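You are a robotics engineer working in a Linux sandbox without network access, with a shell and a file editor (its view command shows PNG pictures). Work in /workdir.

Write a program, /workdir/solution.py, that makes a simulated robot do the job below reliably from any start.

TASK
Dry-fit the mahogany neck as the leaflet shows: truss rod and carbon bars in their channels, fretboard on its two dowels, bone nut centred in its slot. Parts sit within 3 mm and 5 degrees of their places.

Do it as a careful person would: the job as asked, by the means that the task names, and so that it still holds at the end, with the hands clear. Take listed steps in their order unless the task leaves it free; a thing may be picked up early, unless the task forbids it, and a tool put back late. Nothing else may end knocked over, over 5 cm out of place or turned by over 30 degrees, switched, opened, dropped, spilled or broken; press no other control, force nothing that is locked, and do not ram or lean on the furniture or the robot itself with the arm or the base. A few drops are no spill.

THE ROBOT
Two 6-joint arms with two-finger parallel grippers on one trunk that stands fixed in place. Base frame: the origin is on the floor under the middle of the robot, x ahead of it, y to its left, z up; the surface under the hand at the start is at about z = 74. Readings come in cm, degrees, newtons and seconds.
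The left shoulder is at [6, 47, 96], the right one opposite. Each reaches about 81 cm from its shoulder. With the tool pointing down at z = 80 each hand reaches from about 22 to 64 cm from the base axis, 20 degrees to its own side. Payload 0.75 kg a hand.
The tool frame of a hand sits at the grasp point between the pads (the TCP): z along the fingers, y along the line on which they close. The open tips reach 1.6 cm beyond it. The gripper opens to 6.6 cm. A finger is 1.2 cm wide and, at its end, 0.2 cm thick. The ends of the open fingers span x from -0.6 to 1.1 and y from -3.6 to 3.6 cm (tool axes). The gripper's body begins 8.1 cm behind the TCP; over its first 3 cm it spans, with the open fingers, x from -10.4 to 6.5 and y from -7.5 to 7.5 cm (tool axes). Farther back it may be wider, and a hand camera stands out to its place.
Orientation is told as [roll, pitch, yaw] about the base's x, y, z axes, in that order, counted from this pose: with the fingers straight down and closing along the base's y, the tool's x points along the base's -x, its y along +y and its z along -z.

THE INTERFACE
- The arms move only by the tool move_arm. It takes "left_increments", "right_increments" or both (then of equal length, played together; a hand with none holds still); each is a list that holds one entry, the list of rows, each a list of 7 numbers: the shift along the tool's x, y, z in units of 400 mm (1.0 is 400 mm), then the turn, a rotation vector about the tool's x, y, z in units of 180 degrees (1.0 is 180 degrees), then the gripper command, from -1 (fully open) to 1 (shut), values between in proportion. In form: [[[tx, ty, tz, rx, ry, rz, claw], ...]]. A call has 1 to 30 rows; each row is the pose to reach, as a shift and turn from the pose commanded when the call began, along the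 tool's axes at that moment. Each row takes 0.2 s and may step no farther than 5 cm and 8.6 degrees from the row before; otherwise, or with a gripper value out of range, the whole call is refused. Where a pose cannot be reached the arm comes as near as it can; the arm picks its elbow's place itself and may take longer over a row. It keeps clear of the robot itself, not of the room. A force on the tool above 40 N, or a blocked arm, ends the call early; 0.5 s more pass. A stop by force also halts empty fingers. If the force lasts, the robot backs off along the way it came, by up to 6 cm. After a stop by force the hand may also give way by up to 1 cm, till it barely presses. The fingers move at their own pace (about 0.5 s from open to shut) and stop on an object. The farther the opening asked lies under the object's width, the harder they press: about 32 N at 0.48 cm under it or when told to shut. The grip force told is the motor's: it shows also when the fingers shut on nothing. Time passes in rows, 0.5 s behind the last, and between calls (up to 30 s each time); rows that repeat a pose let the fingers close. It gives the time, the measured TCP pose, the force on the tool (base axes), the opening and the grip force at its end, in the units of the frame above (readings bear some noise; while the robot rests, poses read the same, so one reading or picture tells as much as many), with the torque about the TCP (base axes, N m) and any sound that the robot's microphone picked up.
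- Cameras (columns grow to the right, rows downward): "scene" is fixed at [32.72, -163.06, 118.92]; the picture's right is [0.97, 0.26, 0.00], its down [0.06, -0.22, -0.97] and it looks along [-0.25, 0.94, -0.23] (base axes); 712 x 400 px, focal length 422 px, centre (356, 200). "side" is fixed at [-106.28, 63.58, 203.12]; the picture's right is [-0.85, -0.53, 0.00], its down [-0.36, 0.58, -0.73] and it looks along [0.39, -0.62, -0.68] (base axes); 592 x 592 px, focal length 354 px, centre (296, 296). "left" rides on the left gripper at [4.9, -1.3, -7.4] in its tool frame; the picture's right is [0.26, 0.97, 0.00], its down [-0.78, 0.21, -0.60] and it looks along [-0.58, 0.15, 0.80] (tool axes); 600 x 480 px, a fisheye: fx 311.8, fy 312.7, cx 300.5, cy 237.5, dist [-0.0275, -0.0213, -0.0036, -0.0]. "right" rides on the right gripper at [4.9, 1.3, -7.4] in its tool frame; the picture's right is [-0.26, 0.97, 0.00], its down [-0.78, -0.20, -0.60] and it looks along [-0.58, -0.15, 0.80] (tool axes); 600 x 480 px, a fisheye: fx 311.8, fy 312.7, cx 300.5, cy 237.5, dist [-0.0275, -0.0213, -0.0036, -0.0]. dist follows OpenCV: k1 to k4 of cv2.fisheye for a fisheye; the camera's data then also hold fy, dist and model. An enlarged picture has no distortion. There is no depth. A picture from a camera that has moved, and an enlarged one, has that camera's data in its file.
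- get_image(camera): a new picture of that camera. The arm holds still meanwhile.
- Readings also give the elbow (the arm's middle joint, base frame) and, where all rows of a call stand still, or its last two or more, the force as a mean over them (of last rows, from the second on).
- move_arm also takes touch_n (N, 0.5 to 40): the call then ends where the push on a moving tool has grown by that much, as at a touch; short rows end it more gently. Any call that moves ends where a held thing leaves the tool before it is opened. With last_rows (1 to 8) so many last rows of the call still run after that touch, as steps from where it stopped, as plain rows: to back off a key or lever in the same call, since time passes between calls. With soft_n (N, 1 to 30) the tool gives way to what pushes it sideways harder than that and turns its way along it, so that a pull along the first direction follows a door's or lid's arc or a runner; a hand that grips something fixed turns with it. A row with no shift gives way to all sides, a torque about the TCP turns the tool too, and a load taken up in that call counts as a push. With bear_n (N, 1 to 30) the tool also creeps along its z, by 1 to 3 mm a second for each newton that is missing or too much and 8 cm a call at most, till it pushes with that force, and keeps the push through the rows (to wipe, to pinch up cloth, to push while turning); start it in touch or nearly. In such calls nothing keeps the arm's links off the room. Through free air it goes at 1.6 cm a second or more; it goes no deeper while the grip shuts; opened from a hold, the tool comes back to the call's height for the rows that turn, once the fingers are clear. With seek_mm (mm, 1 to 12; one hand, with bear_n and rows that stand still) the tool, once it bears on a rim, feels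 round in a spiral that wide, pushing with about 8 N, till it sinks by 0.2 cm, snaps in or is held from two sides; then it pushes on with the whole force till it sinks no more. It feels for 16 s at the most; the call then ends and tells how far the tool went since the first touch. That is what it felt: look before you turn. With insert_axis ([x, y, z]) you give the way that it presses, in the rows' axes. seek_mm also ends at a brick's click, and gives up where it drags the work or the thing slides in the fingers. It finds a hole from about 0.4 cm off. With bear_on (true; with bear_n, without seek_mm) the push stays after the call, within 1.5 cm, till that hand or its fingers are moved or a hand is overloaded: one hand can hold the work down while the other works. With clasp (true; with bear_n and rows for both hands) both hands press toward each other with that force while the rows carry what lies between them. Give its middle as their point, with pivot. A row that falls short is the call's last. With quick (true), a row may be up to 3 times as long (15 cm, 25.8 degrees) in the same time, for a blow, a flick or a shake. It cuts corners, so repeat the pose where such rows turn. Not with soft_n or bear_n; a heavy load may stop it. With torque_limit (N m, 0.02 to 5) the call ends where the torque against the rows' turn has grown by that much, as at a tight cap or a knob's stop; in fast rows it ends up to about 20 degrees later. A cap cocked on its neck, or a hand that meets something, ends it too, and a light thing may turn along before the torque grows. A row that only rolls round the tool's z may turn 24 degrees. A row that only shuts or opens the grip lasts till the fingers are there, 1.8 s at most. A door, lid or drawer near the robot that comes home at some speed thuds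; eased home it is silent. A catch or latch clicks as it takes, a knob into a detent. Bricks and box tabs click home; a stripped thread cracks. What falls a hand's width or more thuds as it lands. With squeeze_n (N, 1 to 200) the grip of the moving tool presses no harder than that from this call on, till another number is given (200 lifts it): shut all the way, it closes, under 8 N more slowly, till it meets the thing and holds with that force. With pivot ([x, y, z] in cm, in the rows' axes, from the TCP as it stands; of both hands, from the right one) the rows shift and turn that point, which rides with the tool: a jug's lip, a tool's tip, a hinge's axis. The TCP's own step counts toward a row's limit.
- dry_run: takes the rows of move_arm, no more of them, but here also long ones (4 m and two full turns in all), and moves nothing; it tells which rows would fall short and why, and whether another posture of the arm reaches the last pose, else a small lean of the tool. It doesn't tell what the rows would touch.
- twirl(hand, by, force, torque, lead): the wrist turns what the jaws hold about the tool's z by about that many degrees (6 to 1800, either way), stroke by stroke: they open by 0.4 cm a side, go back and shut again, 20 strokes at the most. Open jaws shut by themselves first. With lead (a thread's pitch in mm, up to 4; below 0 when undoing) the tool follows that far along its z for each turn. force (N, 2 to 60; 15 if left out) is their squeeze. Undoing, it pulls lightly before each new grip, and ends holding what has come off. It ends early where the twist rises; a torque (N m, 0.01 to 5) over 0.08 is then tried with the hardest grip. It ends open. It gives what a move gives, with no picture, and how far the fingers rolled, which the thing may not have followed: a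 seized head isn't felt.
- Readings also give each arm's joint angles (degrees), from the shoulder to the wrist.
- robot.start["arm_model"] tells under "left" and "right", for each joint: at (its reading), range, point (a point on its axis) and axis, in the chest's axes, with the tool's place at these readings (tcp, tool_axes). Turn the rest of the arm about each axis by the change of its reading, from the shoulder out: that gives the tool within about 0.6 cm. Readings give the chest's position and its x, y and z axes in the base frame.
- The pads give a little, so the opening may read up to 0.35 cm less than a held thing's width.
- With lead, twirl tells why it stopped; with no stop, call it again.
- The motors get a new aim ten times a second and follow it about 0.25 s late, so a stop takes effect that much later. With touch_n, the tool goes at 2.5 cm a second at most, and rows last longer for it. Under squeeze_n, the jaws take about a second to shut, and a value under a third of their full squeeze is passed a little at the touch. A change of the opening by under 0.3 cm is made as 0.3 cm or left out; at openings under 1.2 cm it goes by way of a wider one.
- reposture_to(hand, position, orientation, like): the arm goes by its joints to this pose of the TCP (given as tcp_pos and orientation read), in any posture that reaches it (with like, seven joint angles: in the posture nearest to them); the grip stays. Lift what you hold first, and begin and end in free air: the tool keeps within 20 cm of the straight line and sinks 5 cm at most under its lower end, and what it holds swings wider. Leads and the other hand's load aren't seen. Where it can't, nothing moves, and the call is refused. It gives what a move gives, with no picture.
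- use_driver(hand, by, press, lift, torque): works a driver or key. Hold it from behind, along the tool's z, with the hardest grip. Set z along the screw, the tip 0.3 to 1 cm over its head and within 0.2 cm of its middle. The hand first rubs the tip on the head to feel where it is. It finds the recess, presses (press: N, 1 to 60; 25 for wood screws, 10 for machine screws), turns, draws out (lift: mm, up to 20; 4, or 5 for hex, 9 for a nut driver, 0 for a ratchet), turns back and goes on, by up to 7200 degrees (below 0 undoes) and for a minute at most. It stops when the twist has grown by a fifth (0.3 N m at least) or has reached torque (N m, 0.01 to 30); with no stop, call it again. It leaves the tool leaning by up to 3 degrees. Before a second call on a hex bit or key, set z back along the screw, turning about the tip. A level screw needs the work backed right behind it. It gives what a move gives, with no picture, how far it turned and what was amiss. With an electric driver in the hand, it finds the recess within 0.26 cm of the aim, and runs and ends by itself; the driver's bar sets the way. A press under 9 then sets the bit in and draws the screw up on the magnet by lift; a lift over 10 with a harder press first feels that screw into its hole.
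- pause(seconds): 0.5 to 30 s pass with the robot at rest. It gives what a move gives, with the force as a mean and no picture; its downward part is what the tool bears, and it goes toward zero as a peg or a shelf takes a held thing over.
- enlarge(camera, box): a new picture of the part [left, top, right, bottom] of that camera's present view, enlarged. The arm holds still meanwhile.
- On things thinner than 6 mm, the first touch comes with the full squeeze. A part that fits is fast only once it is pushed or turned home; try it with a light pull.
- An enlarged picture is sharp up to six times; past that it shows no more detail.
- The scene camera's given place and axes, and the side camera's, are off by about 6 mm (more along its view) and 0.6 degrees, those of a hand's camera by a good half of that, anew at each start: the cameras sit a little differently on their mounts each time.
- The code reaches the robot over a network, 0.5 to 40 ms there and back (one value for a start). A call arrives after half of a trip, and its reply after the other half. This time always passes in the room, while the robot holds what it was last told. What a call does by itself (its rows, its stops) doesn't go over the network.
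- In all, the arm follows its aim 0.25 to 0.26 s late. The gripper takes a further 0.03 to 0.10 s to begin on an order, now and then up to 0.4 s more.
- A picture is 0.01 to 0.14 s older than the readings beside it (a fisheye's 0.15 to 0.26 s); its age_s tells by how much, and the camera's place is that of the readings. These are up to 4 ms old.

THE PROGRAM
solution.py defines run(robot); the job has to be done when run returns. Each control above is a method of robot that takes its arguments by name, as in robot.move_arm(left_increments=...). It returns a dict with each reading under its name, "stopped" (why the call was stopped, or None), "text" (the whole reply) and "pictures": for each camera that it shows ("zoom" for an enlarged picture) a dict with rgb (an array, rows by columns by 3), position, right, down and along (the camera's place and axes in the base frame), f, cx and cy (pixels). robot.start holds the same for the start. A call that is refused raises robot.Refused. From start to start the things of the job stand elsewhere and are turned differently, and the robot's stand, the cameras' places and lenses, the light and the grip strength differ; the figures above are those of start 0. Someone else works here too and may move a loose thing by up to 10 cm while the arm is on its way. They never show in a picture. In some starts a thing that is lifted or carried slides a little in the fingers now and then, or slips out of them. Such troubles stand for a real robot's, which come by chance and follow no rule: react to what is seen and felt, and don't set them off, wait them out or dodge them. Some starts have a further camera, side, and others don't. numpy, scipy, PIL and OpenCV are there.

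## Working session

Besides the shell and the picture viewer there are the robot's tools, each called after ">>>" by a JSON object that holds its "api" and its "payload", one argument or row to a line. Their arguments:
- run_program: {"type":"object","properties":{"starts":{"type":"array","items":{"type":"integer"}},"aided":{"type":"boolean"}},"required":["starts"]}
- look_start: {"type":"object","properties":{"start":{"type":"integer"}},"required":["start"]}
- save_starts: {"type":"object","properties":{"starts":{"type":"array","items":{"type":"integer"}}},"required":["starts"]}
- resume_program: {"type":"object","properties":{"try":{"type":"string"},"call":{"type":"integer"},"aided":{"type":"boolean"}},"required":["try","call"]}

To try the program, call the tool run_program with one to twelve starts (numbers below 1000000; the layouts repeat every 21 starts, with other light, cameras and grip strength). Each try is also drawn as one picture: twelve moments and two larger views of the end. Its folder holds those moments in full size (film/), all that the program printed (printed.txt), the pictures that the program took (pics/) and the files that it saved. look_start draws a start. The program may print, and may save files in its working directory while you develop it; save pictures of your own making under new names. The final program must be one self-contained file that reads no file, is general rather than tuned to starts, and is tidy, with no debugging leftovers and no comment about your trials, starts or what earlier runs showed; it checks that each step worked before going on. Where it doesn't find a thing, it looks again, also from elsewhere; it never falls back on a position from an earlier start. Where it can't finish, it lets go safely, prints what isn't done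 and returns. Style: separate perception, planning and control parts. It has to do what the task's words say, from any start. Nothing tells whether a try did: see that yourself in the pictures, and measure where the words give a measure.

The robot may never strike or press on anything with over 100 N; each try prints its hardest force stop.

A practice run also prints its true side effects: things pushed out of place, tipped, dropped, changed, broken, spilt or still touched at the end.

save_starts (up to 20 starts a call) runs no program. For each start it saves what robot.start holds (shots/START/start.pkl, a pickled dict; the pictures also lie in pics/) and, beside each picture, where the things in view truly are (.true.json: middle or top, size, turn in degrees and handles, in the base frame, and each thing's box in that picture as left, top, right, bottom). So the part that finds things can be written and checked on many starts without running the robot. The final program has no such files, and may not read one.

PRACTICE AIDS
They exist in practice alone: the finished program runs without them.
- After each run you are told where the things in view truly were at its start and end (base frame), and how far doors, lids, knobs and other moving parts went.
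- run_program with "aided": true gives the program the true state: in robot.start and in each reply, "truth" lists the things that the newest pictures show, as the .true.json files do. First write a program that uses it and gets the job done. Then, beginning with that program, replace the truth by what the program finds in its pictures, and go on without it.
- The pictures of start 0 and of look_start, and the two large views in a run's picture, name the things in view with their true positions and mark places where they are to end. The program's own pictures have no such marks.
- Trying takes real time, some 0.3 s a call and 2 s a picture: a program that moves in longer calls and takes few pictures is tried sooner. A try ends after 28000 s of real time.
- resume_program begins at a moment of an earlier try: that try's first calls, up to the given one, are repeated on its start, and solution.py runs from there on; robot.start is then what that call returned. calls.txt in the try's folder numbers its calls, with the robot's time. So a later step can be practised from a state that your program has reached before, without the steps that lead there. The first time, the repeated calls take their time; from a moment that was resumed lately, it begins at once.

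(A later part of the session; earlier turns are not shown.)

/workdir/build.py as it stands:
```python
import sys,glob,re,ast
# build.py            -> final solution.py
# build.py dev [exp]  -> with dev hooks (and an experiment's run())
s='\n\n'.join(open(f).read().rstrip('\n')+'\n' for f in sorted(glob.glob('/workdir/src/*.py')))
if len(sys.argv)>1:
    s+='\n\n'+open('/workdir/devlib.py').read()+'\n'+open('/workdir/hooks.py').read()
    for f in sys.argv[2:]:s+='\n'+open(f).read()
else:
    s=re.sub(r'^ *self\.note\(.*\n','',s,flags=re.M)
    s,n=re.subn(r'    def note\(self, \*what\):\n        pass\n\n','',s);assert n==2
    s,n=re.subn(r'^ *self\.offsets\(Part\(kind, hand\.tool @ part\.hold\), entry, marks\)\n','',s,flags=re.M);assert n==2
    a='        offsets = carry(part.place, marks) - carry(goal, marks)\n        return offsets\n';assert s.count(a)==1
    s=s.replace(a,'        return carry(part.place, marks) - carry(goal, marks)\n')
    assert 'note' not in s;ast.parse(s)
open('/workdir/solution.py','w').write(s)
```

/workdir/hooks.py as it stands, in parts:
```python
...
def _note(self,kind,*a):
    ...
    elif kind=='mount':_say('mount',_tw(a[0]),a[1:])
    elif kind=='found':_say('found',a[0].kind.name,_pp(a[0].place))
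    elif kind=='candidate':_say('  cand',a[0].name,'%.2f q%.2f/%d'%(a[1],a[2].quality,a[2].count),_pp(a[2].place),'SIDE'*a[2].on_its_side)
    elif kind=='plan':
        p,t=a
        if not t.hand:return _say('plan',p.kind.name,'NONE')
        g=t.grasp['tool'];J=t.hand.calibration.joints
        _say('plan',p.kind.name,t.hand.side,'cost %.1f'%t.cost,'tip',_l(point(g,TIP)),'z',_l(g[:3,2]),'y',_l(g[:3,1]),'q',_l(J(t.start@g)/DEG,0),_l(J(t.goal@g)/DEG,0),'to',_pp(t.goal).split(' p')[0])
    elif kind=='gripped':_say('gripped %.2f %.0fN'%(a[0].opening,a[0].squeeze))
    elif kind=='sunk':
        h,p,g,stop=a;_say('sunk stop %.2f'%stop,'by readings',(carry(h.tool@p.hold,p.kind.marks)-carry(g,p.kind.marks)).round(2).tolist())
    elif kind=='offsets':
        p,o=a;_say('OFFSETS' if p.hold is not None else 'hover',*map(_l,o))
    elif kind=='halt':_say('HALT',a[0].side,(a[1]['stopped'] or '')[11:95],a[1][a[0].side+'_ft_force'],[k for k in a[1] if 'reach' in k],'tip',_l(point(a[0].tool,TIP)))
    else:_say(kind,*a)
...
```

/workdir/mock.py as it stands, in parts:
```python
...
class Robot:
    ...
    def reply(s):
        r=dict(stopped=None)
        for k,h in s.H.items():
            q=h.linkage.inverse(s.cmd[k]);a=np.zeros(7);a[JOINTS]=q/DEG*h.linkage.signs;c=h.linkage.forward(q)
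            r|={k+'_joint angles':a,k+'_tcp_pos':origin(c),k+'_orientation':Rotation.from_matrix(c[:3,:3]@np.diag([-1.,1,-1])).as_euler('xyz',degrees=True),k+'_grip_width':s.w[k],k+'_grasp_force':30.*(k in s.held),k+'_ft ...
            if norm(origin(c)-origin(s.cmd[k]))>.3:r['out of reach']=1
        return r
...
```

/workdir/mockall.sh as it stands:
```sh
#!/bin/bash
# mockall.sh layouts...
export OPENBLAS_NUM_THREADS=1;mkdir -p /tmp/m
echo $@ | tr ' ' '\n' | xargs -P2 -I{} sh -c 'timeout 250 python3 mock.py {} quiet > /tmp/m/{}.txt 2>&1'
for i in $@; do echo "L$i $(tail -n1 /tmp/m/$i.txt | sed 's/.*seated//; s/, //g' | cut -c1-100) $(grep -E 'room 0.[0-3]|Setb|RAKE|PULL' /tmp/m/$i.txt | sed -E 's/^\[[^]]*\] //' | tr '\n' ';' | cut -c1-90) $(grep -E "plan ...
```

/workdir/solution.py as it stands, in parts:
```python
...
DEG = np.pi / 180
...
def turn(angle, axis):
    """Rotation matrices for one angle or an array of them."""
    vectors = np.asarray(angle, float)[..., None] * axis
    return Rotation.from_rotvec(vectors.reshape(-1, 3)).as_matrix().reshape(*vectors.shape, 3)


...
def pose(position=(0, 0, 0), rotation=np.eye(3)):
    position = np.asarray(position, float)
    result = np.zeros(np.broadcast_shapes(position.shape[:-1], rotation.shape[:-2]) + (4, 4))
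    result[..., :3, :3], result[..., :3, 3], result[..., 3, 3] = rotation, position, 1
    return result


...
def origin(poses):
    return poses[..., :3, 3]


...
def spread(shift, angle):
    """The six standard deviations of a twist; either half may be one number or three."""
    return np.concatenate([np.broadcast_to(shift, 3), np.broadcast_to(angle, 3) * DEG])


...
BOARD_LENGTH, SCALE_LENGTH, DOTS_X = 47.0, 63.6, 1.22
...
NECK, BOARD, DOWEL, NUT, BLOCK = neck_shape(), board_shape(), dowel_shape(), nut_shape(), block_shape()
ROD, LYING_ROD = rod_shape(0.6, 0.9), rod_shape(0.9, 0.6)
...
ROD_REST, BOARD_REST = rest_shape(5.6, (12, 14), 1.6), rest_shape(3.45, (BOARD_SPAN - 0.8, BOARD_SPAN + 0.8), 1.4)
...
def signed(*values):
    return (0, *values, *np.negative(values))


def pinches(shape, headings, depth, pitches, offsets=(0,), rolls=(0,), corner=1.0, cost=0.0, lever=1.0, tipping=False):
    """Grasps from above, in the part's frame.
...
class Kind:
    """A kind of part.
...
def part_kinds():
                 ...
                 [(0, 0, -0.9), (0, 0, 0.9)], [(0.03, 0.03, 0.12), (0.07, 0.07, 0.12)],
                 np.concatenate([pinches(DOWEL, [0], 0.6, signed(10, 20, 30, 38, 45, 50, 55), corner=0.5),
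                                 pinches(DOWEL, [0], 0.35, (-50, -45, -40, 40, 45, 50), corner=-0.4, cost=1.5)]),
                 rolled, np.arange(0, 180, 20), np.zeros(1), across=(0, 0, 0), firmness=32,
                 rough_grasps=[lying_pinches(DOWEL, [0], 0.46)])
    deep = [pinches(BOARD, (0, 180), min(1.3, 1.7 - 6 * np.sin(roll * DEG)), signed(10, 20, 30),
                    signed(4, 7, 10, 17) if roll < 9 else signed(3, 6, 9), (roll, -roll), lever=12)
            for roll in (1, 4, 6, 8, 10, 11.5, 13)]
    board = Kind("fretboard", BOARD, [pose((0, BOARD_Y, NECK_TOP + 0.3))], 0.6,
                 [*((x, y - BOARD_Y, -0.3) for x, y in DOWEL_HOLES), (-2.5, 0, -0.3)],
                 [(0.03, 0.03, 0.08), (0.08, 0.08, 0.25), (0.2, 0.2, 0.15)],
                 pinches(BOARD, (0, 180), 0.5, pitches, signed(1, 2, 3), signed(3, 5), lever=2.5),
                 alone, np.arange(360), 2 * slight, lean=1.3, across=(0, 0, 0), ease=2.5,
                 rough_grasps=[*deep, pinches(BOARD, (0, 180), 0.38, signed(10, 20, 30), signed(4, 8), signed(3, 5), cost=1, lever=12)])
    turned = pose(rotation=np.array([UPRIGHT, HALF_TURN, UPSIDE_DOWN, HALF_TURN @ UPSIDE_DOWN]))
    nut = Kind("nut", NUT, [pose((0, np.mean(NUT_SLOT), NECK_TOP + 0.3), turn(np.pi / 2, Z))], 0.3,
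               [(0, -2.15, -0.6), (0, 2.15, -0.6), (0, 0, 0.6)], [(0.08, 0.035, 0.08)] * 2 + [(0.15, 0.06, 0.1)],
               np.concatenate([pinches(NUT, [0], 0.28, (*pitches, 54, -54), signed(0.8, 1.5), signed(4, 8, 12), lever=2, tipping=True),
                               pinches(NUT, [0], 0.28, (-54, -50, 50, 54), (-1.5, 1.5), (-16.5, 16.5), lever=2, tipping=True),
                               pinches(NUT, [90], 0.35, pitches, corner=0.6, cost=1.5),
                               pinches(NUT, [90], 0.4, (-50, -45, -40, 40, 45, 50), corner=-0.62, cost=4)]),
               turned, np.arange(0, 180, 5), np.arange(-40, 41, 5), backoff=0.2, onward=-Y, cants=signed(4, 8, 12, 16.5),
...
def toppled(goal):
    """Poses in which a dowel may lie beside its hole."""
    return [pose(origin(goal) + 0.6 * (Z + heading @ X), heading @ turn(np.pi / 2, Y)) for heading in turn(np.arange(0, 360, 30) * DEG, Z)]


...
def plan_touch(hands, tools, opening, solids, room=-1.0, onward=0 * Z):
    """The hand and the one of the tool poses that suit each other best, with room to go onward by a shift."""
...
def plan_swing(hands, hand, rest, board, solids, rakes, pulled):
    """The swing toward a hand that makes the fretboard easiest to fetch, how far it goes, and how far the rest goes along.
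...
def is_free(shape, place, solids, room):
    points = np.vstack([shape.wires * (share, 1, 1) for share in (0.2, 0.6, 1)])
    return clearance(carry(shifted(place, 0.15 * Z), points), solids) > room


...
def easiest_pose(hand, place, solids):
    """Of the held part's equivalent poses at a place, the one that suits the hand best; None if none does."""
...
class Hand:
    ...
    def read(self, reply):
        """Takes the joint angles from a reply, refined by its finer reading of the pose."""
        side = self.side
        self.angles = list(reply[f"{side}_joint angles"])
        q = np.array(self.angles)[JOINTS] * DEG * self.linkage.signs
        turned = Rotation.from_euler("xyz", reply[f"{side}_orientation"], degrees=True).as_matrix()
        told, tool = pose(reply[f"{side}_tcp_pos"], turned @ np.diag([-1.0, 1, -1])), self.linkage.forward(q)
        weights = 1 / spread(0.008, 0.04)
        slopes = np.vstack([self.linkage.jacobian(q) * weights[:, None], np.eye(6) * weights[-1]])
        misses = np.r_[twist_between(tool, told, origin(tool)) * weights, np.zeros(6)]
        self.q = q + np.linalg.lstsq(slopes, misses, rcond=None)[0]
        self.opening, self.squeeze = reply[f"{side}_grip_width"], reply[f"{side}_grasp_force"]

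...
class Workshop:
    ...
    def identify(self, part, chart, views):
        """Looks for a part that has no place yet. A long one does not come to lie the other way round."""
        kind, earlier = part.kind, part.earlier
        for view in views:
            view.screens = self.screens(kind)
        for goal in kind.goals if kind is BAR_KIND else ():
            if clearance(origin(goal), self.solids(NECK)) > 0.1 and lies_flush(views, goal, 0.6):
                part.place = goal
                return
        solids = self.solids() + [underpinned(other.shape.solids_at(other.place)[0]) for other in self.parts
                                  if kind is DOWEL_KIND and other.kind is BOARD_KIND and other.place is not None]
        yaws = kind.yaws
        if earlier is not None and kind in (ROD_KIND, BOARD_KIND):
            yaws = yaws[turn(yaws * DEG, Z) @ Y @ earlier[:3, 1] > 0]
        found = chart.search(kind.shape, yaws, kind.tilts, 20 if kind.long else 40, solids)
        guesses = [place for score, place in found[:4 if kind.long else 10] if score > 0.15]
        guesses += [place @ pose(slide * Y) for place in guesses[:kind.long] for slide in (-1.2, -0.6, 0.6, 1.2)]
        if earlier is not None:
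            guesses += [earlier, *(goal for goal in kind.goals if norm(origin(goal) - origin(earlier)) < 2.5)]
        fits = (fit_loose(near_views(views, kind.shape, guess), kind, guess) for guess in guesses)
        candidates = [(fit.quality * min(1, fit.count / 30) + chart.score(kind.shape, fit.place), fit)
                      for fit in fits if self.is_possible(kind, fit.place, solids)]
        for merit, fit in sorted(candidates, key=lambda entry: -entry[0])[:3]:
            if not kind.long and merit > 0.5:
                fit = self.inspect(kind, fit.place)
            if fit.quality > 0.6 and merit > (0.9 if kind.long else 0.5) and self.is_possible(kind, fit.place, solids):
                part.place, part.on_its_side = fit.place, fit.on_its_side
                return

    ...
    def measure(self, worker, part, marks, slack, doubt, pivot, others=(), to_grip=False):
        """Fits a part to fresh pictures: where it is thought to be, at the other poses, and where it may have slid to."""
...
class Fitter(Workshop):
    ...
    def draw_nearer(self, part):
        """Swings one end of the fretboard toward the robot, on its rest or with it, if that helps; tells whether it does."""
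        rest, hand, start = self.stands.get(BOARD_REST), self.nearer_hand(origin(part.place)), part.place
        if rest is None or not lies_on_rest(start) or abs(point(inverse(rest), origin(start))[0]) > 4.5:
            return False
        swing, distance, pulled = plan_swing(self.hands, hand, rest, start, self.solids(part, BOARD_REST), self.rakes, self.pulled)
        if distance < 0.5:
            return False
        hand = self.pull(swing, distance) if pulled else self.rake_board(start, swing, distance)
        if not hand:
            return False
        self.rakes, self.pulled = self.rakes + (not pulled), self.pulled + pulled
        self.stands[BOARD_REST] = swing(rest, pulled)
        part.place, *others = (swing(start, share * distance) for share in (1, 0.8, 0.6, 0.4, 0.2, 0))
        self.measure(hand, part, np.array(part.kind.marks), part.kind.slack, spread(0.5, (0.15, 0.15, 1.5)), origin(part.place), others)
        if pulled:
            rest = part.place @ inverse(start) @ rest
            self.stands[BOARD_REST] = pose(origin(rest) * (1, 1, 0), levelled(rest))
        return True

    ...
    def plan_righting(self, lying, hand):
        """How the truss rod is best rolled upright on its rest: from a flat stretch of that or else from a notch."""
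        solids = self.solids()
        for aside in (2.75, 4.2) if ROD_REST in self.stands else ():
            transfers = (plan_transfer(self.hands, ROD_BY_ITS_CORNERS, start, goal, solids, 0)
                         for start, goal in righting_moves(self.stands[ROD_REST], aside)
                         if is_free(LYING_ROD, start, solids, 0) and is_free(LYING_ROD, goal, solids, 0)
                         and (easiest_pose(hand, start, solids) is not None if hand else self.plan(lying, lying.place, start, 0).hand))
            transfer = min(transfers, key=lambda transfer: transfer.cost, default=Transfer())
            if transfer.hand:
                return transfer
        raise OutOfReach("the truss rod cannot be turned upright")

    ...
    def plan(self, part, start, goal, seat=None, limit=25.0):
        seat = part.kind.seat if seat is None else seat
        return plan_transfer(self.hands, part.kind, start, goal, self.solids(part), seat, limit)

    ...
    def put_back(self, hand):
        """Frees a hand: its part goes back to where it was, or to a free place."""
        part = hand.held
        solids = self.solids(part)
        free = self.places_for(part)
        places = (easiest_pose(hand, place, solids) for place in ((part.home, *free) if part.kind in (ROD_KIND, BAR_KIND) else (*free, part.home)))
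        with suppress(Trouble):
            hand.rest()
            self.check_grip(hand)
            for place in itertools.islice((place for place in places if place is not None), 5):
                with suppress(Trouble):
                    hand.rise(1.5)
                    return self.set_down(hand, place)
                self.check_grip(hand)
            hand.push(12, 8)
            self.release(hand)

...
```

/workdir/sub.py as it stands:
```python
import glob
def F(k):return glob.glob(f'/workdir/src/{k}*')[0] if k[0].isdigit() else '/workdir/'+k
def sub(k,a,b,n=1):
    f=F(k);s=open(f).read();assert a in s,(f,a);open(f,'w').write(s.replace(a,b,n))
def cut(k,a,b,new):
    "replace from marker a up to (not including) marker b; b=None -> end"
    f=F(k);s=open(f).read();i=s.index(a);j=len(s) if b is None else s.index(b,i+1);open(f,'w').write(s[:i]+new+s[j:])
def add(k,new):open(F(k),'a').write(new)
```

```bash
cd /workdir && cat src/50_planning.py
```

```text
# ======================================================================================================
# Planning: postures, clearances, routes, viewpoints and grasps
# ======================================================================================================
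FINGER_POINTS = np.vstack([FINGER[0].wires(0.3), FINGER[1].wires(1.2)])
PALM_POINTS = np.vstack([solid.wires(2.0) for solid in (*PALM, LENS_HOUSING)])


def strain(q):
    """How awkward postures are: about 0 if easy, infinite if out of range or near a singularity."""
    q = q / DEG
    margins = np.stack([100 - abs(q[..., 0]), 68.2 - q[..., 1], q[..., 1] + 40, q[..., 2] - 24, 155 - q[..., 2],
                        120 - abs(q[..., 3]), q[..., 4] - 16, 118 - q[..., 4], 170 - abs(q[..., 5])], axis=-1)
    return np.where(margins.min(axis=-1) > 0, np.exp(-np.maximum(margins, 0) / 6).sum(axis=-1), np.inf)


def bent(q, least):
    """Postures with the elbow drawn in, where it is straighter than the least angle, and the shoulder short of its stop."""
    q = q + np.maximum(0, least - q[..., 2:3]) * (0, -0.5, 1, 0, -0.5, 0)
    return q - np.maximum(0, q[..., 1:2] - 69.8 * DEG) * (0, 1, 0, 0, 0, 0)


def gripper_solids(tool, opening):
    return [solid.at(tool) for solid in (*finger_solids(opening), *PALM, LENS_HOUSING)]


def finger_points(opening):
    return np.vstack([carry(place, FINGER_POINTS) for place in finger_places(opening)])


def arm_balls(linkage, q):
    """Balls that enclose an arm: centres in the base frame, and radii."""
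    tool, joints, _ = linkage.chain(q)
    links = [joints[..., a, :] * (1 - t) + joints[..., a + 1, :] * t for a in (1, 2) for t in (0.25, 0.5, 0.75, 1)]
    hand = carry(tool, [(0, 0, -15), (0, 4.5, -9.5), (0, -4.5, -9.5), (-7.5, 0, -12), (4, 0, -9), (0, 0, -3)])
    return np.concatenate([np.stack(links, axis=-2), hand], axis=-2), np.r_[[4.5] * 8, 5, 4.5, 4.5, 4, 3.5, 5.5]


def arm_gap(hand, q, other, other_q):
    (mine, radii), (theirs, _) = arm_balls(hand.linkage, q), arm_balls(other.linkage, other_q)
    return (norm(mine[..., None, :] - theirs) - radii[:, None] - radii).min(axis=(-1, -2))


def home_posture(hand):
    return hand.linkage.inverse(pose((26, 0.85 * hand.linkage.shoulder[1], 100), turn(np.pi, Y)))


def joint_steps(start, end):
    count = int(np.ceil(np.max(abs(end - start) / (np.array([3, 3, 4, 6, 6, 7]) * DEG)))) + 1
    return np.linspace(start, end, count + 1)[1:]


def plan_route(hand, goal, solids, other):
    """Joint readings that lead up, across and down to a tool pose, as low as is safe; None if there are none."""
    start, joints = hand.tool, hand.calibration.joints
    body = np.vstack([finger_points(hand.opening)[::3], PALM_POINTS])
    if hand.held:
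        wires = carry(hand.held.hold, hand.held.shape.wires[::3])
        body = np.vstack([body, wires, wires - hand.held.overhang * start[2, :3]])
    slight = norm(twist_between(start, goal, origin(start))[3:]) < 50 * DEG
    for height in (0, 5.5, 7, 9, 12, 16):
        top, over = (shifted(end, Z * max(0, height - carry(end, body)[:, 2].min())) for end in (start, goal))
        if slight:
            across = joints(between(top, over, 3, 6 * DEG))
        else:
            across = joint_steps(joints(top), joints(over))
        if not np.isfinite(strain(across)).all():
            across = joint_steps(joints(top), joints(over))
        if clearance(carry(hand.calibration.tool(across), body), [BENCH, *solids]) < 1.8:
            continue
        path = np.vstack([joints(between(start, top, 1.2, DEG)), across, joints(between(over, goal, 1.2, DEG))])
        gaps = arm_gap(hand, path, other, other.q)
        if np.isfinite(strain(path[len(path) // 2:])).all() and gaps.min() > min(3.0, gaps[0] - 0.5):
            return path
    return None


def sight_information(camera, shape, place, screens):
    """What a sharp picture of this camera would tell about a shape's pose, leaving aside its apparent size."""
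    eye, edges = origin(camera), placed(shape.edges[shape.edges["spacing"] > 0.03 * min(shape.size.max(), 20)], place)
    facing = dot(edges["faces"], (edges["point"] - eye)[:, None]) < 0
    edges = edges[(facing[:, 0] != facing[:, 1]) & (unit(edges["point"] - eye) @ camera[:3, 2] > 0.75)]
    for solid in screens:
        edges = edges[~solid.hides(eye, edges["point"], -0.05)]
    sight = edges["point"] - eye
    across = np.cross(unit(sight), edges["tangent"])
    slopes = np.column_stack([across, np.cross(edges["point"] - origin(place), across), np.sign(dot(across, edges["inward"]))])
    slopes /= np.hypot(0.08, 0.004 * norm(sight))[:, None]
    full = slopes.T @ slopes
    return full[:6, :6] - np.outer(full[6, :6], full[6, :6]) / (full[6, 6] + shape.fuzz ** -2)


def viewpoints(hand, spot, solids, other, other_postures):
    """Safe tool poses that show a spot clear of the fingers: (eye, tool pose, effort) for each eye."""
    sights = np.array([turn(around * DEG, Z) @ turn(-up * DEG, Y) @ X
                       for up in (28, 40, 54, 70, 84) for around in range(0, 360, 24 if up < 60 else 60)])
    eyes = np.vstack([spot + distance * sights for distance in (20, 27, 36, 47)])
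    ahead = unit(spot - eyes)
    level = unit(np.cross(ahead, Z))
    upright = np.stack([np.cross(level, ahead), level, ahead], axis=-1)
    rotations = upright[:, None] @ turn(np.arange(8) * np.pi / 4, Z) @ turn(14 * DEG, Y)
    tools = pose(eyes[:, None] - rotations @ origin(hand.mount), rotations)
    q = hand.calibration.joints(tools, rounds=0)
    effort = 2 * strain(q) + 0.15 * norm(q - hand.q) + 0.3 * abs(q[..., 3])
    landmarks = carry(inverse(tools), [(0, y, NECK_TOP) for y in (-31, -26, -18, -8, 2, 10, 15, 22, 29)])
    shown = unit(landmarks - origin(hand.mount)) @ hand.mount[:3, 2] > 0.72
    for finger in finger_solids(FULL_OPENING):
        shown &= ~finger.hides(origin(hand.mount), landmarks, 0.2)
    effort += 0.25 * (~shown).sum(axis=-1)
    for other_q in other_postures:
        effort[arm_gap(hand, q, other, other_q) < 6] = np.inf
    body, found = np.vstack([finger_points(FULL_OPENING)[::12], PALM_POINTS[::3]]), []
    for eye, choices, efforts in zip(eyes, tools, effort):
        tool = choices[efforts.argmin()]
        points = carry(tool, body)
        if efforts.min() < 5 and points[:, 2].min() > 9 and clearance(points, solids) > 2.9:
            found.append((eye, tool, efforts.min()))
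    return found


def best_viewpoints(observer, worker, shape, place, marks, slack, solids):
    """Two rankings of tool poses, whose best together best make up for what the worker's camera cannot tell.

    The observer turns to the first of the marks, and all of them are to be found within their slack.
    """
    marks = carry(place, marks)
    screens = [solid for solid in solids if solid.distance(marks).min() < 10] + gripper_solids(worker.tool, worker.opening)
    known = 0.5 * sight_information(worker.tool @ worker.mount, shape, place, screens) + np.diag(spread(0.3, 4) ** -2)
    options = viewpoints(observer, marks[0], solids, worker, [worker.q])
    if not options:
        return []
    eyes, tools, efforts = map(np.array, zip(*options))
    gains = np.array([sight_information(tool @ observer.mount, shape, place, screens) for tool in tools])
    slopes = point_slopes(marks - origin(place)) / np.ravel(slack)[:, None]
    errors = np.einsum("ij,abji->ab", slopes.T @ slopes, np.linalg.inv(known + gains + gains[:, None]))
    efforts += norm(eyes - marks[0]) / 15
    costs = 4 * np.log(errors) + efforts + efforts[:, None] + 1.5 * dot(*np.broadcast_arrays(
        unit(eyes - marks[0]), unit(eyes - marks[0])[:, None])) ** 2
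    pair = sorted(np.unravel_index(costs.argmin(), costs.shape), key=lambda i: -norm(origin(tools[i] - observer.tool)))
    return [tools[np.argsort(costs[partner])[:5]] for partner in pair]


def open_width(width):
    return min(FULL_OPENING, width + 1.0)


def roomy_width(tool, width, solids):
    """An opening that keeps the fingers as far from a part as from what is around it."""
    for opening in (min(FULL_OPENING, width + 2 * gap) for gap in (1.4, 1.1, 0.8)):
        fingers = carry(tool, finger_points(opening))
        if clearance(fingers, solids) > (opening - width) / 3 and clearance(fingers, [BENCH]) > 0:
            return opening
    return open_width(width)


def way_out(tool):
    """The steepest way up along which the pads keep their distance from what lies between them."""
    return unit(Z - tool[2, 1] * tool[:3, 1])


def finger_room(tool, width, solids):
    """The fingers' least distance from the solids between gripping and letting go. Open ones may brush the bench."""
    shut, opened = (carry(tool, finger_points(opening)) for opening in (width, open_width(width)))
    return min(clearance(shut, [BENCH, *solids]), clearance(opened, solids), clearance(opened, [BENCH]) + 0.2)


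def crowding(tool, width, solids, least):
    """A cost for gripping or letting go at a pose; infinite if the hand has no room there."""
    room, above = finger_room(tool, width, solids), shifted(tool, 2.4 * way_out(tool))
    if room < least or finger_room(above, width, solids) < 0.7 or clearance(carry(tool, PALM_POINTS), [BENCH, *solids]) < 1:
        return np.inf
    return 0.1 / (max(room, 0) + 0.1)


@dataclass
class Transfer:
    """A way to bring a part elsewhere: the hand, the grasp, and the part's equivalent poses that go with it."""
    cost: float = np.inf
    hand: object = None
    grasp: np.ndarray = None
    start: np.ndarray = None
    goal: np.ndarray = None


def plan_transfer(hands, kind, start, goal, solids, seat, limit=25.0):
    """The cheapest grasp that both takes a part from its start and sinks it far enough into its goal.

    A stretched arm lands at uneven heights, which would knock the fretboard's ends on the dowels.
    """
    best, raised = Transfer(limit), max(seat - (0.1 if kind.long else 0.18), 0.05) * Z
    grasps = kind.grasps if seat else np.concatenate([kind.grasps, *kind.rough_grasps])
    for hand in hands:
        ends = []
        for place, lift, care in ((start, 0 * Z, 0), (goal, raised, 5 * (kind is BOARD_KIND and seat > 0))):
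            places = place @ kind.symmetries
            tools = shifted(places @ grasps["tool"][:, None], lift)
            costs = np.full(tools.shape[:2], np.inf)
            steep = tools[..., 2, 2] < -0.52
            q = hand.calibration.joints(tools[steep], rounds=1)
            costs[steep] = strain(q) + (1 + tools[steep][:, 2, 2]) + care * np.exp(2 - q[:, 2] / (12 * DEG))
            ends.append((places, tools, costs))
        bounds = grasps["cost"] + ends[0][2].min(axis=1) + ends[1][2].min(axis=1)
        for index in np.argsort(bounds)[:250]:
            if bounds[index] >= best.cost:
                break
            grasp, chosen = grasps[index], []
            total = grasp["cost"]
            for (places, tools, costs), least in zip(ends, (0.06, 0.02)):
                cheapest = np.inf, None
                for variant in np.argsort(costs[index]):
                    if total + costs[index, variant] < best.cost and costs[index, variant] < cheapest[0]:
                        cost = costs[index, variant] + crowding(tools[index, variant], grasp["width"], solids, least)
                        cheapest = min(cheapest, (cost, places[variant]), key=lambda entry: entry[0])
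                total += cheapest[0]
                chosen.append(cheapest[1])
            if total < best.cost:
                best = Transfer(total, hand, grasp, *chosen)
    return best if best.hand else Transfer()


def release_height(tool, width, solids, most):
    """How far above its pose at the goal the tool has to stop, so that the fingers touch nothing."""
    heights = np.arange(0, most + 0.3, 0.03)
    return next((height for height in heights if finger_room(shifted(tool, height * Z), width, solids) > 0.03), np.inf)


def fingertip_poses(spots, headings, axis=Y):
    """Tool poses that lean about an axis of the tool, with the lowest edge of the shut tips at one of the spots.

    The pads close along x turned by one of the headings.
    """
    leans = np.array([turn(heading * DEG, Z) @ POINTING_DOWN @ turn(lean * DEG, axis)
                      for heading in headings for lean in signed(15, 22, 30, 40, 48, 54)])
    corners = TIP - np.sign(np.round(leans[:, 2], 3)) * (np.ptp(TIP_X) / 2, 0.12, 0)
    return np.concatenate([pose(spot - dot(leans, corners[:, None]), leans) for spot in spots])


def plan_touch(hands, tools, opening, solids, room=-1.0, onward=0 * Z):
    """The hand and the one of the tool poses that suit each other best, with room to go onward by a shift."""
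    costs = np.array([strain(hand.calibration.joints(tools, rounds=1)) for hand in hands]) + 8 * (1 + tools[:, 2, 2])
    for hand, index in zip(*np.unravel_index(np.argsort(costs, axis=None)[:np.isfinite(costs).sum()], costs.shape)):
        ends = shifted(tools[index], np.outer((0, 1), onward))
        fingers, palms = carry(ends, finger_points(opening)), carry(ends, PALM_POINTS).reshape(-1, 3)
        if min(clearance(fingers[0], solids), clearance(fingers[1], NECK.solids)) > room:
            if clearance(palms, [BENCH, *solids]) > 1:
                return hands[hand], tools[index]
    raise OutOfReach("no hand can reach there")


def free_travel(tool, opening, way, solids):
    """How far the fingers can go along a way before they meet one of the solids."""
    fingers = carry(tool, finger_points(opening))
    return next((step for step in np.arange(0, 2, 0.05) if clearance(fingers + step * way, solids) < 0), 0.0)


class Swing:
    """Turns about the far cross bar of the fretboard's rest, which take the near one toward a shoulder.

    With a drift, the whole also goes lengthwise toward that shoulder, by that share of the distance.
    """
    OPENING = 3.0

    def __init__(self, rest, shoulder, drift=0.0):
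        self.drift = drift
        self.way, self.along = (axis * np.sign(axis @ (shoulder - origin(rest))) for axis in rest[:3, :2].T)
        self.pivot, self.end = (origin(rest) + side * BOARD_SPAN * self.along for side in (-1, 1))

    def __call__(self, place, distance):
        twist = np.r_[self.drift * self.along, np.cross(self.along, self.way) / (2 * BOARD_SPAN)]
        return twisted(place, distance * twist, self.pivot)

    def room(self, points, most, solids):
        """How far the near cross bar can go before one of the points comes close to a solid."""
        clear = (clearance(carry(self(pose(), distance), points), solids) > 0.2 for distance in np.arange(0.1, most, 0.1))
        return 0.1 * len(list(itertools.takewhile(bool, clear)))

    def plan_pull(self, hands, solids, distance):
        """The hand, and its pose before the end of the near cross bar, for a pull by a distance."""
        heading = np.arctan2(self.along[1], self.along[0]) / DEG
        tools = fingertip_poses([self.end + (BOARD_REST.size[0] / 2 + 0.8) * self.way + 0.45 * Z], (heading, heading + 180))
        return plan_touch(hands, tools, self.OPENING, solids, 0.15, (distance - 0.6) * self.way + distance * self.drift * self.along)

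    def longest_pull(self, hands, solids, most):
        """How far a hand has room to pull."""
        for distance in np.arange(most, 0.5, -0.3):
            with suppress(OutOfReach):
                self.plan_pull(hands, solids, distance)
                return distance
        return 0.0


def heaving_poses(place):
    """Poses that take the fretboard's heel up and round its other end till its middle is over the neck, then down on that."""
    x, y, z = point(place, (0, BOARD_LENGTH / 2, -0.3))
    start, end = np.arctan2(-place[0, 1], place[1, 1]), -np.arcsin(2 * (x - np.sign(x)) / BOARD_LENGTH)
    stages = (0, 3, max(0, z - 0.5)), (0.15, 8.5, 0), (1, 17, 0), (1, 0, NECK_TOP + 0.1)
    return [pose((x, y, height), turn(start + share * (end - start), Z) @ turn(-pitch * DEG, X)) @ pose((0, -BOARD_LENGTH / 2, 0.3))
            for share, pitch, height in stages]


def raking_room(place, way, solids):
    """How far the fretboard can slide along a way, up to 3 cm, without running into a solid."""
    wires, steps = carry(place, BOARD.wires), np.arange(0, 3.1, 0.25)
    least = min(0, clearance(wires, solids)) - 0.1
    return max(itertools.takewhile(lambda step: clearance(wires + step * way, solids) > least, steps))


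def righting_moves(rod_rest, aside):
    """Pairs of poses for the truss rod on its rest: on its side, so far from the middle, and rolled nearly upright."""
    def place(x, height):
        return rod_rest @ pose((x, 0, ROD_REST.size[2] + height), UPRIGHT if rod_rest[1, 1] > 0 else HALF_TURN)

    return [(place(start, 0.17), place(x, 0.45) @ pose(rotation=turn(roll * DEG, Y)))
            for start in (-aside, aside) for x in (-2.3, 2.3) for roll in (-72, 72)]


def fetching_cost(hands, kind, start, solids):
    """How hard it is to bring a part to its goal, at once or by way of a relay."""
    goal = kind.goals[0]
    direct = plan_transfer(hands, kind, start, goal, solids, kind.seat, kind.ease).cost
    return min(direct, plan_transfer(hands, kind, start, shifted(goal, 6 * Z), solids, 0).cost + 1)


def plan_swing(hands, hand, rest, board, solids, rakes, pulled):
    """The swing toward a hand that makes the fretboard easiest to fetch, how far it goes, and how far the rest goes along.

    If none is enough, the fretboard's heel is brought as near as can be, and out beyond the end of the jig.
    """
    shoulder = point(hand.calibration.mounting(), hand.linkage.shoulder)
    swing, wires = Swing(rest, shoulder), carry(board, BOARD.wires)
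    offsets = (carry(board, np.outer((-BOARD_SPAN, BOARD_SPAN), Y)) - origin(rest)) @ swing.way
    both = np.vstack([wires, carry(shifted(rest, 0.7 * swing.way), BOARD_REST.wires)])
    raking = swing.room(wires, 3.8 - offsets.clip(0).sum(), solids)
    pulling = swing.room(both, (7.5 - pulled) * (offsets[0] < 0.4), solids)
    pulling = swing.longest_pull(hands, solids + BOARD_REST.solids_at(rest) + BOARD.solids_at(board), pulling)
    options = [(0.0, 0.0, 0.0), *((0.3 + 0.3 * rakes, share * raking, 0.0) for share in (1, 0.7)),
               *((0.8, share * pulling, share * pulling) for share in (1, 0.8))]
    costs = [effort + fetching_cost(hands, BOARD_KIND, swing(board, distance), solids + BOARD_REST.solids_at(swing(rest, along)))
             for effort, distance, along in options]
    if np.isfinite(min(costs)):
        return swing, *options[np.argmin(costs)][1:]
    if pulling < 1.5:
        return swing, raking, 0.0
    drifting = (Swing(rest, shoulder, drift / pulling) for drift in np.arange(2, 0.5, -0.1))
    roomy = (other for other in drifting if clearance(carry(other(board, pulling), BOARD.wires), solids) > 0.35)
    return next(roomy, swing), pulling, pulling


def is_free(shape, place, solids, room):
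    points = np.vstack([shape.wires * (share, 1, 1) for share in (0.2, 0.6, 1)])
    return clearance(carry(shifted(place, 0.15 * Z), points), solids) > room


def resting_places(part, rod_rest, solids, attitude=UPRIGHT):
    """Free places near the robot where a part can be put down, the likeliest first."""
    shape, places = part.shape, []
    height = -(shape.corners @ attitude[2]).min()
    if not part.kind.long:
        spots = sorted(itertools.product(range(-20, -7, 3), range(-28, 29, 4)), key=lambda spot: abs(spot[1] - 12))
        places = [pose((*spot, height), turn(yaw * DEG, Z) @ attitude) for spot in spots for yaw in (90, 45, 135, 0)]
    elif rod_rest is not None:
        rotation = UPRIGHT if rod_rest[1, 1] > 0 else HALF_TURN
        places = [rod_rest @ pose((x, y, ROD_REST.size[2] + height), rotation) for y in signed(4) for x in signed(2.5, 1.3)]
    free = (place for place in places if is_free(shape, place, solids, 0.1 if part.kind.long else 2.5))
    return list(itertools.islice(free, 40))


def flush_hold(hold, shape):
    """A part's pose in the tool frame once the pads have tipped it flush with them."""
    normal, foot = hold[:3, abs(hold[1, :3]).argmax()], point(hold, -Z * shape.size[2] / 2)
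    return twisted(hold, np.r_[0 * Z, np.cross(normal, Y) * np.sign(normal[1])], foot)


def canted(hand, place, foot):
    """A pose for the held part, rolled about its foot no more than the arm needs."""
    part = hand.held
    cants = np.array(part.kind.cants) * DEG
    places = twisted(place, np.outer(cants, np.r_[0 * Z, place[:3, 1]]), foot)
    return places[(strain(hand.calibration.joints(places @ inverse(part.hold))) + (cants / 0.14) ** 2).argmin()]


def entry_pose(hand, goal, marks, onward):
    """Where the held part is offered to its goal."""
    kind, lead = hand.held.kind, point(goal, marks[0])
    shift, lean = kind.seat * Z - kind.backoff * onward, np.cross(Z, unit(lead - point(goal, marks[1]))) * kind.lean * DEG
    return canted(hand, twisted(goal, np.r_[shift, lean], lead), lead + shift)


def easiest_pose(hand, place, solids):
    """Of the held part's equivalent poses at a place, the one that suits the hand best; None if none does."""
    part = hand.held
    places = place @ part.kind.symmetries
    tools = places @ inverse(part.hold)
    costs = strain(hand.calibration.joints(tools)) + [crowding(tool, part.width, solids, -0.3) for tool in tools]
    return places[costs.argmin()] if np.isfinite(costs.min()) else None


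def wiggle(across, depth, radius=0.3):
    """Shifts that rock a part down in a way that dies out: to and fro across a groove, or else in circles."""
    shares = np.arange(1, 25) / 24
    sway = (turn(6 * np.pi * shares, Z) @ X) * (across if any(across) else 1)
    return radius * sway * np.minimum(1, np.minimum(6 * shares, 3 * (1 - shares)))[:, None] - np.outer(shares, depth * Z)


def feeling(across, attempt):
    """Where to offer a long part beside its seat, and the shifts that then take it in: down, with a wiggle or with a rub."""
    down = np.outer(np.arange(1, 5) * 0.1, -Z)
    if not any(across):
        return 0 * Z, np.vstack([down[:3], down[2] + wiggle(across, 0.35, 0.3 + 0.06 * (attempt % 3))])
    if attempt % 3 == 0:
        return 0 * Z, np.outer(np.arange(1, 8) * 0.1, -Z)
    across, shares = np.array(across, float), np.arange(1, 13) / 12
    over = down[-1] + np.outer(shares, 0.8 * across - 0.3 * Z)
    return -0.15 * across, np.vstack([down, over, over[-1] - np.outer(shares[2::3], 0.55 * across + 0.1 * Z)])


def scatter(across, attempt):
    """Where to offer a small part beside its seat: at first right on it, then a little off in ever new directions."""
    return 0.07 * min(1, attempt / 2) * (turn(2.4 * attempt, Z) @ Y) * (across if any(across) else 1)
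```

```bash
cd /workdir && cat > /tmp/e2.py <<'EOF'
from sub import *
sub('60','''self.opening, self.squeeze = reply[f"{side}_grip_width"], reply[f"{side}_grasp_force"]''','''self.opening = reply[f"{side}_grip_width"]''')
sub('hooks.py',"'gripped %.2f %.0fN'%(a[0].opening,a[0].squeeze)","'gripped %.2f'%a[0].opening")
sub('25','''    return [pose(origin(goal) + 0.6 * (Z + heading @ X), heading @ turn(np.pi / 2, Y)) for heading in turn(np.arange(0, 360, 30) * DEG, Z)]''',
'''    headings = turn(np.arange(0, 360, 30) * DEG, Z)
    return [pose(origin(goal) + 0.6 * (Z + heading @ X), heading @ turn(np.pi / 2, Y)) for heading in headings]''')
sub('25','''rough_grasps=[*deep, pinches(BOARD, (0, 180), 0.38, signed(10, 20, 30), signed(4, 8), signed(3, 5), cost=1, lever=12)])''',
'''rough_grasps=[*deep, shallow])''')
sub('25','''    board = Kind("fretboard"''','''    shallow = pinches(BOARD, (0, 180), 0.38, signed(10, 20, 30), signed(4, 8), signed(3, 5), cost=1, lever=12)
    board = Kind("fretboard"''')
sub('80','''        places = (easiest_pose(hand, place, solids) for place in ((part.home, *free) if part.kind in (ROD_KIND, BAR_KIND) else (*free, part.home)))
''','''        choices = (part.home, *free) if part.kind in (ROD_KIND, BAR_KIND) else (*free, part.home)
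        places = (easiest_pose(hand, place, solids) for place in choices)
''')
sub('80','''        self.measure(hand, part, np.array(part.kind.marks), part.kind.slack, spread(0.5, (0.15, 0.15, 1.5)), origin(part.place), others)
''','''        doubt = spread(0.5, (0.15, 0.15, 1.5))
        self.measure(hand, part, np.array(part.kind.marks), part.kind.slack, doubt, origin(part.place), others)
''')
EOF
PYTHONPATH=. python3 /tmp/e2.py; python3 build.py; python3 /tmp/lint.py; awk 'length>130{print NR": "$0}' solution.py
```

```text
unused def run
unused def __call__
attrs never read set()
135 5 64
626:                np.concatenate([pinches(NUT, [0], 0.28, (*pitches, 54, -54), signed(0.8, 1.5), signed(4, 8, 12), lever=2, tipping=True),
1513:         return plan_touch(hands, tools, self.OPENING, solids, 0.15, (distance - 0.6) * self.way + distance * self.drift * self.along)
1529:     return [pose((x, y, height), turn(start + share * (end - start), Z) @ turn(-pitch * DEG, X)) @ pose((0, -BOARD_LENGTH / 2, 0.3))
2434:         swing, distance, pulled = plan_swing(self.hands, hand, rest, start, self.solids(part, BOARD_REST), self.rakes, self.pulled)
2488:                          and (easiest_pose(hand, start, solids) is not None if hand else self.plan(lying, lying.place, start, 0).hand))
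```

```bash
cd /workdir && cat > /tmp/e3.py <<'EOF'
from sub import *
sub('25','''               np.concatenate([pinches(NUT, [0], 0.28, (*pitches, 54, -54), signed(0.8, 1.5), signed(4, 8, 12), lever=2, tipping=True),
''','''               np.concatenate([pinches(NUT, [0], 0.28, (*pitches, 54, -54), signed(0.8, 1.5), signed(4, 8, 12),
                                       lever=2, tipping=True),
''')
sub('50','''        return plan_touch(hands, tools, self.OPENING, solids, 0.15, (distance - 0.6) * self.way + distance * self.drift * self.along)
''','''        onward = (distance - 0.6) * self.way + distance * self.drift * self.along
        return plan_touch(hands, tools, self.OPENING, solids, 0.15, onward)
''')
sub('50','''    return [pose((x, y, height), turn(start + share * (end - start), Z) @ turn(-pitch * DEG, X)) @ pose((0, -BOARD_LENGTH / 2, 0.3))
''','''    from_end = pose((0, -BOARD_LENGTH / 2, 0.3))
    return [pose((x, y, height), turn(start + share * (end - start), Z) @ turn(-pitch * DEG, X)) @ from_end
''')
sub('80','''        swing, distance, pulled = plan_swing(self.hands, hand, rest, start, self.solids(part, BOARD_REST), self.rakes, self.pulled)
''','''        solids = self.solids(part, BOARD_REST)
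        swing, distance, pulled = plan_swing(self.hands, hand, rest, start, solids, self.rakes, self.pulled)
''')
sub('80','''        solids = self.solids()
        for aside in (2.75, 4.2) if ROD_REST in self.stands else ():
''','''        def can_lay(place):
            return easiest_pose(hand, place, solids) is not None if hand else self.plan(lying, lying.place, place, 0).hand

        solids = self.solids()
        for aside in (2.75, 4.2) if ROD_REST in self.stands else ():
''')
sub('80','''is_free(LYING_ROD, goal, solids, 0)
                         and (easiest_pose(hand, start, solids) is not None if hand else self.plan(lying, lying.place, start, 0).hand))
''','''is_free(LYING_ROD, goal, solids, 0) and can_lay(start))
''')
EOF
PYTHONPATH=. python3 /tmp/e3.py; python3 build.py; python3 /tmp/lint.py; awk 'length>130{print NR": "$0}' solution.py; bash mockall.sh 0 7 2 13; cat src/10_geometry.py | head -190
```

```text
unused def run
unused def __call__
attrs never read set()
130 0 61
L0  [1111111] room 0.3; left cost 1.8 [.06 .5 -.86] y [1 0 .07];
L7  [1111111] PULL 3.4 right;RAKE 2.2 right;room 0.3; left cost 7.9 [-.18 -.77 -.62] y [.96 0 -.28];
L2  [1111111] RAKE 1.3 right;room 0.15; right cost 3.3 [-.05 .71 -.71] y [1 0 -.07];
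L13  [1111111] room 0.27; left cost 1.7 [0 .5 -.87] y [1 0 0];
# ======================================================================================================
# Geometry
# ======================================================================================================
X, Y, Z = np.eye(3)
DEG = np.pi / 180
UPRIGHT, HALF_TURN, UPSIDE_DOWN = np.eye(3), np.diag([-1.0, -1, 1]), np.diag([-1.0, 1, -1])


def norm(vectors):
    return np.linalg.norm(vectors, axis=-1)


def unit(vectors):
    return vectors / np.maximum(norm(vectors), 1e-12)[..., None]


def dot(a, b):
    return np.sum(a * b, axis=-1)


def turn(angle, axis):
    """Rotation matrices for one angle or an array of them."""
    vectors = np.asarray(angle, float)[..., None] * axis
    return Rotation.from_rotvec(vectors.reshape(-1, 3)).as_matrix().reshape(*vectors.shape, 3)


def rotvec(rotations):
    return Rotation.from_matrix(rotations.reshape(-1, 3, 3)).as_rotvec().reshape(rotations.shape[:-1])


def pose(position=(0, 0, 0), rotation=np.eye(3)):
    position = np.asarray(position, float)
    result = np.zeros(np.broadcast_shapes(position.shape[:-1], rotation.shape[:-2]) + (4, 4))
    result[..., :3, :3], result[..., :3, 3], result[..., 3, 3] = rotation, position, 1
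    return result


def frame(position, *axes):
    """A pose from three rounded axes."""
    return pose(position, Rotation.from_matrix(np.transpose(axes)).as_matrix())


def origin(poses):
    return poses[..., :3, 3]


def inverse(poses):
    back = np.swapaxes(poses[..., :3, :3], -1, -2)
    return pose(-dot(back, origin(poses)[..., None, :]), back)


def carry(poses, points):
    """Maps points (n x 3) through one pose or through each of many."""
    return np.asarray(points, float) @ np.swapaxes(poses[..., :3, :3], -1, -2) + origin(poses)[..., None, :]


def point(poses, local):
    return carry(poses, [local])[..., 0, :]


def shifted(poses, shift):
    return pose(shift) @ poses


def twisted(poses, twist, pivot):
    """Shifts by twist[:3] and turns by the rotation vector twist[3:] about the pivot."""
    twist = np.asarray(twist, float)
    rotation = turn(1.0, twist[..., 3:])
    return pose(pivot - dot(rotation, np.asarray(pivot)[..., None, :]) + twist[..., :3], rotation) @ poses


def twist_between(start, end, pivot):
    motion = end @ inverse(start)
    moved = dot(motion[..., :3, :3], np.asarray(pivot)[..., None, :]) + origin(motion)
    return np.concatenate([moved - pivot, rotvec(motion[..., :3, :3])], axis=-1)


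def between(start, end, step, angle, pivot=None):
    """Even steps from one pose (left out) to another, with the pivot on a straight line."""
    pivot = origin(start) if pivot is None else pivot
    twist = twist_between(start, end, pivot)
    way = norm(twist[:3]) + norm(twist[3:]) * norm(origin(start) - pivot)
    count = int(np.ceil(max(way / step, norm(twist[3:]) / angle, 1)))
    return twisted(start, np.outer(np.arange(1, count + 1) / count, twist), pivot)


def levelled(place):
    """The part of a pose's rotation that is about the vertical."""
    return turn(np.arctan2(-place[0, 1], place[1, 1]), Z)


def point_slopes(levers):
    """How points at these levers from the pivot move with a small twist: three rows for each."""
    return np.vstack([np.hstack([np.eye(3), np.cross(lever, np.eye(3))]) for lever in levers])


def repivoted(covariance, shift):
    """The covariance of a twist, when its pivot is shifted."""
    change = np.vstack([point_slopes([shift]), np.eye(6)[3:]])
    return change @ covariance @ change.T


def spread(shift, angle):
    """The six standard deviations of a twist; either half may be one number or three."""
    return np.concatenate([np.broadcast_to(shift, 3), np.broadcast_to(angle, 3) * DEG])


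class Solid:
    """A convex body."""

    def __init__(self, corners):
        self.corners = np.array(corners, float)
        planes = ConvexHull(self.corners).equations
        self.planes = planes[np.unique(planes.round(4) + 0.0, axis=0, return_index=True)[1]]

    def at(self, place):
        moved = object.__new__(Solid)
        moved.corners, moved.planes = carry(place, self.corners), self.planes @ inverse(place)
        return moved

    def grown(self, margin):
        larger = object.__new__(Solid)
        larger.corners, larger.planes = self.corners, self.planes - (0, 0, 0, margin)
        return larger

    def heights(self, points):
        return points @ self.planes[:, :3].T + self.planes[:, 3]

    def distance(self, points):
        """A lower bound of each point's distance; negative inside."""
        return self.heights(points).max(axis=-1)

    def hides(self, eye, points, grow):
        """Tells for each point whether the sight line to it passes through the body."""
        near, far = self.heights(eye) - grow, self.heights(points) - grow
        cut = near / np.where(near == far, 1e-12, near - far)
        enters = np.where(near > 0, np.where(far < 0, cut, 1), 0).max(axis=-1)
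        leaves = np.where((near <= 0) & (far > 0), cut, 1).min(axis=-1)
        return enters < leaves

    def ridges(self):
        """Yields each edge's two ends and the normals of the two faces that meet there."""
        touches = abs(self.heights(self.corners)) < 1e-3
        for faces in itertools.combinations(range(len(self.planes)), 2):
            ends = self.corners[touches[:, faces].all(axis=1)]
            if len(ends) == 2:
                yield ends[0], ends[1], self.planes[faces, :3]

    def wires(self, step):
        """Points along the edges."""
        return np.vstack([np.linspace(a, b, int(norm(b - a) / step) + 2) for a, b, _ in self.ridges()])


def box(xs, ys, zs):
    return Solid(list(itertools.product(xs, ys, zs)))


def stick(width, ys, height, bevel):
    """A bar along y whose long edges are bevelled."""
    return Solid([(sx * (width / 2 - dx), y, sz * (height / 2 - dz)) for sx in (-1, 1) for sz in (-1, 1) for y in ys
                  for dx, dz in ((bevel, 0), (0, bevel))])


def slab(outline, zs):
    """A body that is symmetric in x, from its half widths along y."""
    return Solid([(side * x, y, z) for x, y in outline for side in (-1, 1) for z in zs])


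def cylinder(radius, ends, axis, sides=12):
    rim = turn(np.arange(sides) * 2 * np.pi / sides, axis) @ (X * radius / np.cos(np.pi / sides) ** 0.5)
    return Solid(np.vstack([rim + end * axis for end in ends]))


def underpinned(solid):
    """A body together with the space under it."""
    return Solid(np.vstack([solid.corners, solid.corners * (1, 1, 0)]))


def clearance(points, solids):
    """The least distance from the points to the solids, as far as it is under 3 cm."""
    points = points.reshape(-1, 3)
    low, high = points.min(axis=0) - 3, points.max(axis=0) + 3
    near = (s for s in solids if np.all(s.corners.max(axis=0) > low) and np.all(s.corners.min(axis=0) < high))
    return min((solid.distance(points).min() for solid in near), default=3.0)
```

```bash
cd /workdir && python3 build.py && ls resume.txt 2>/dev/null; cp solution.py final_050.py.txt; df -h /workdir | tail -1
```

```text
/dev/vda        252G   28G   55G  34% /
```

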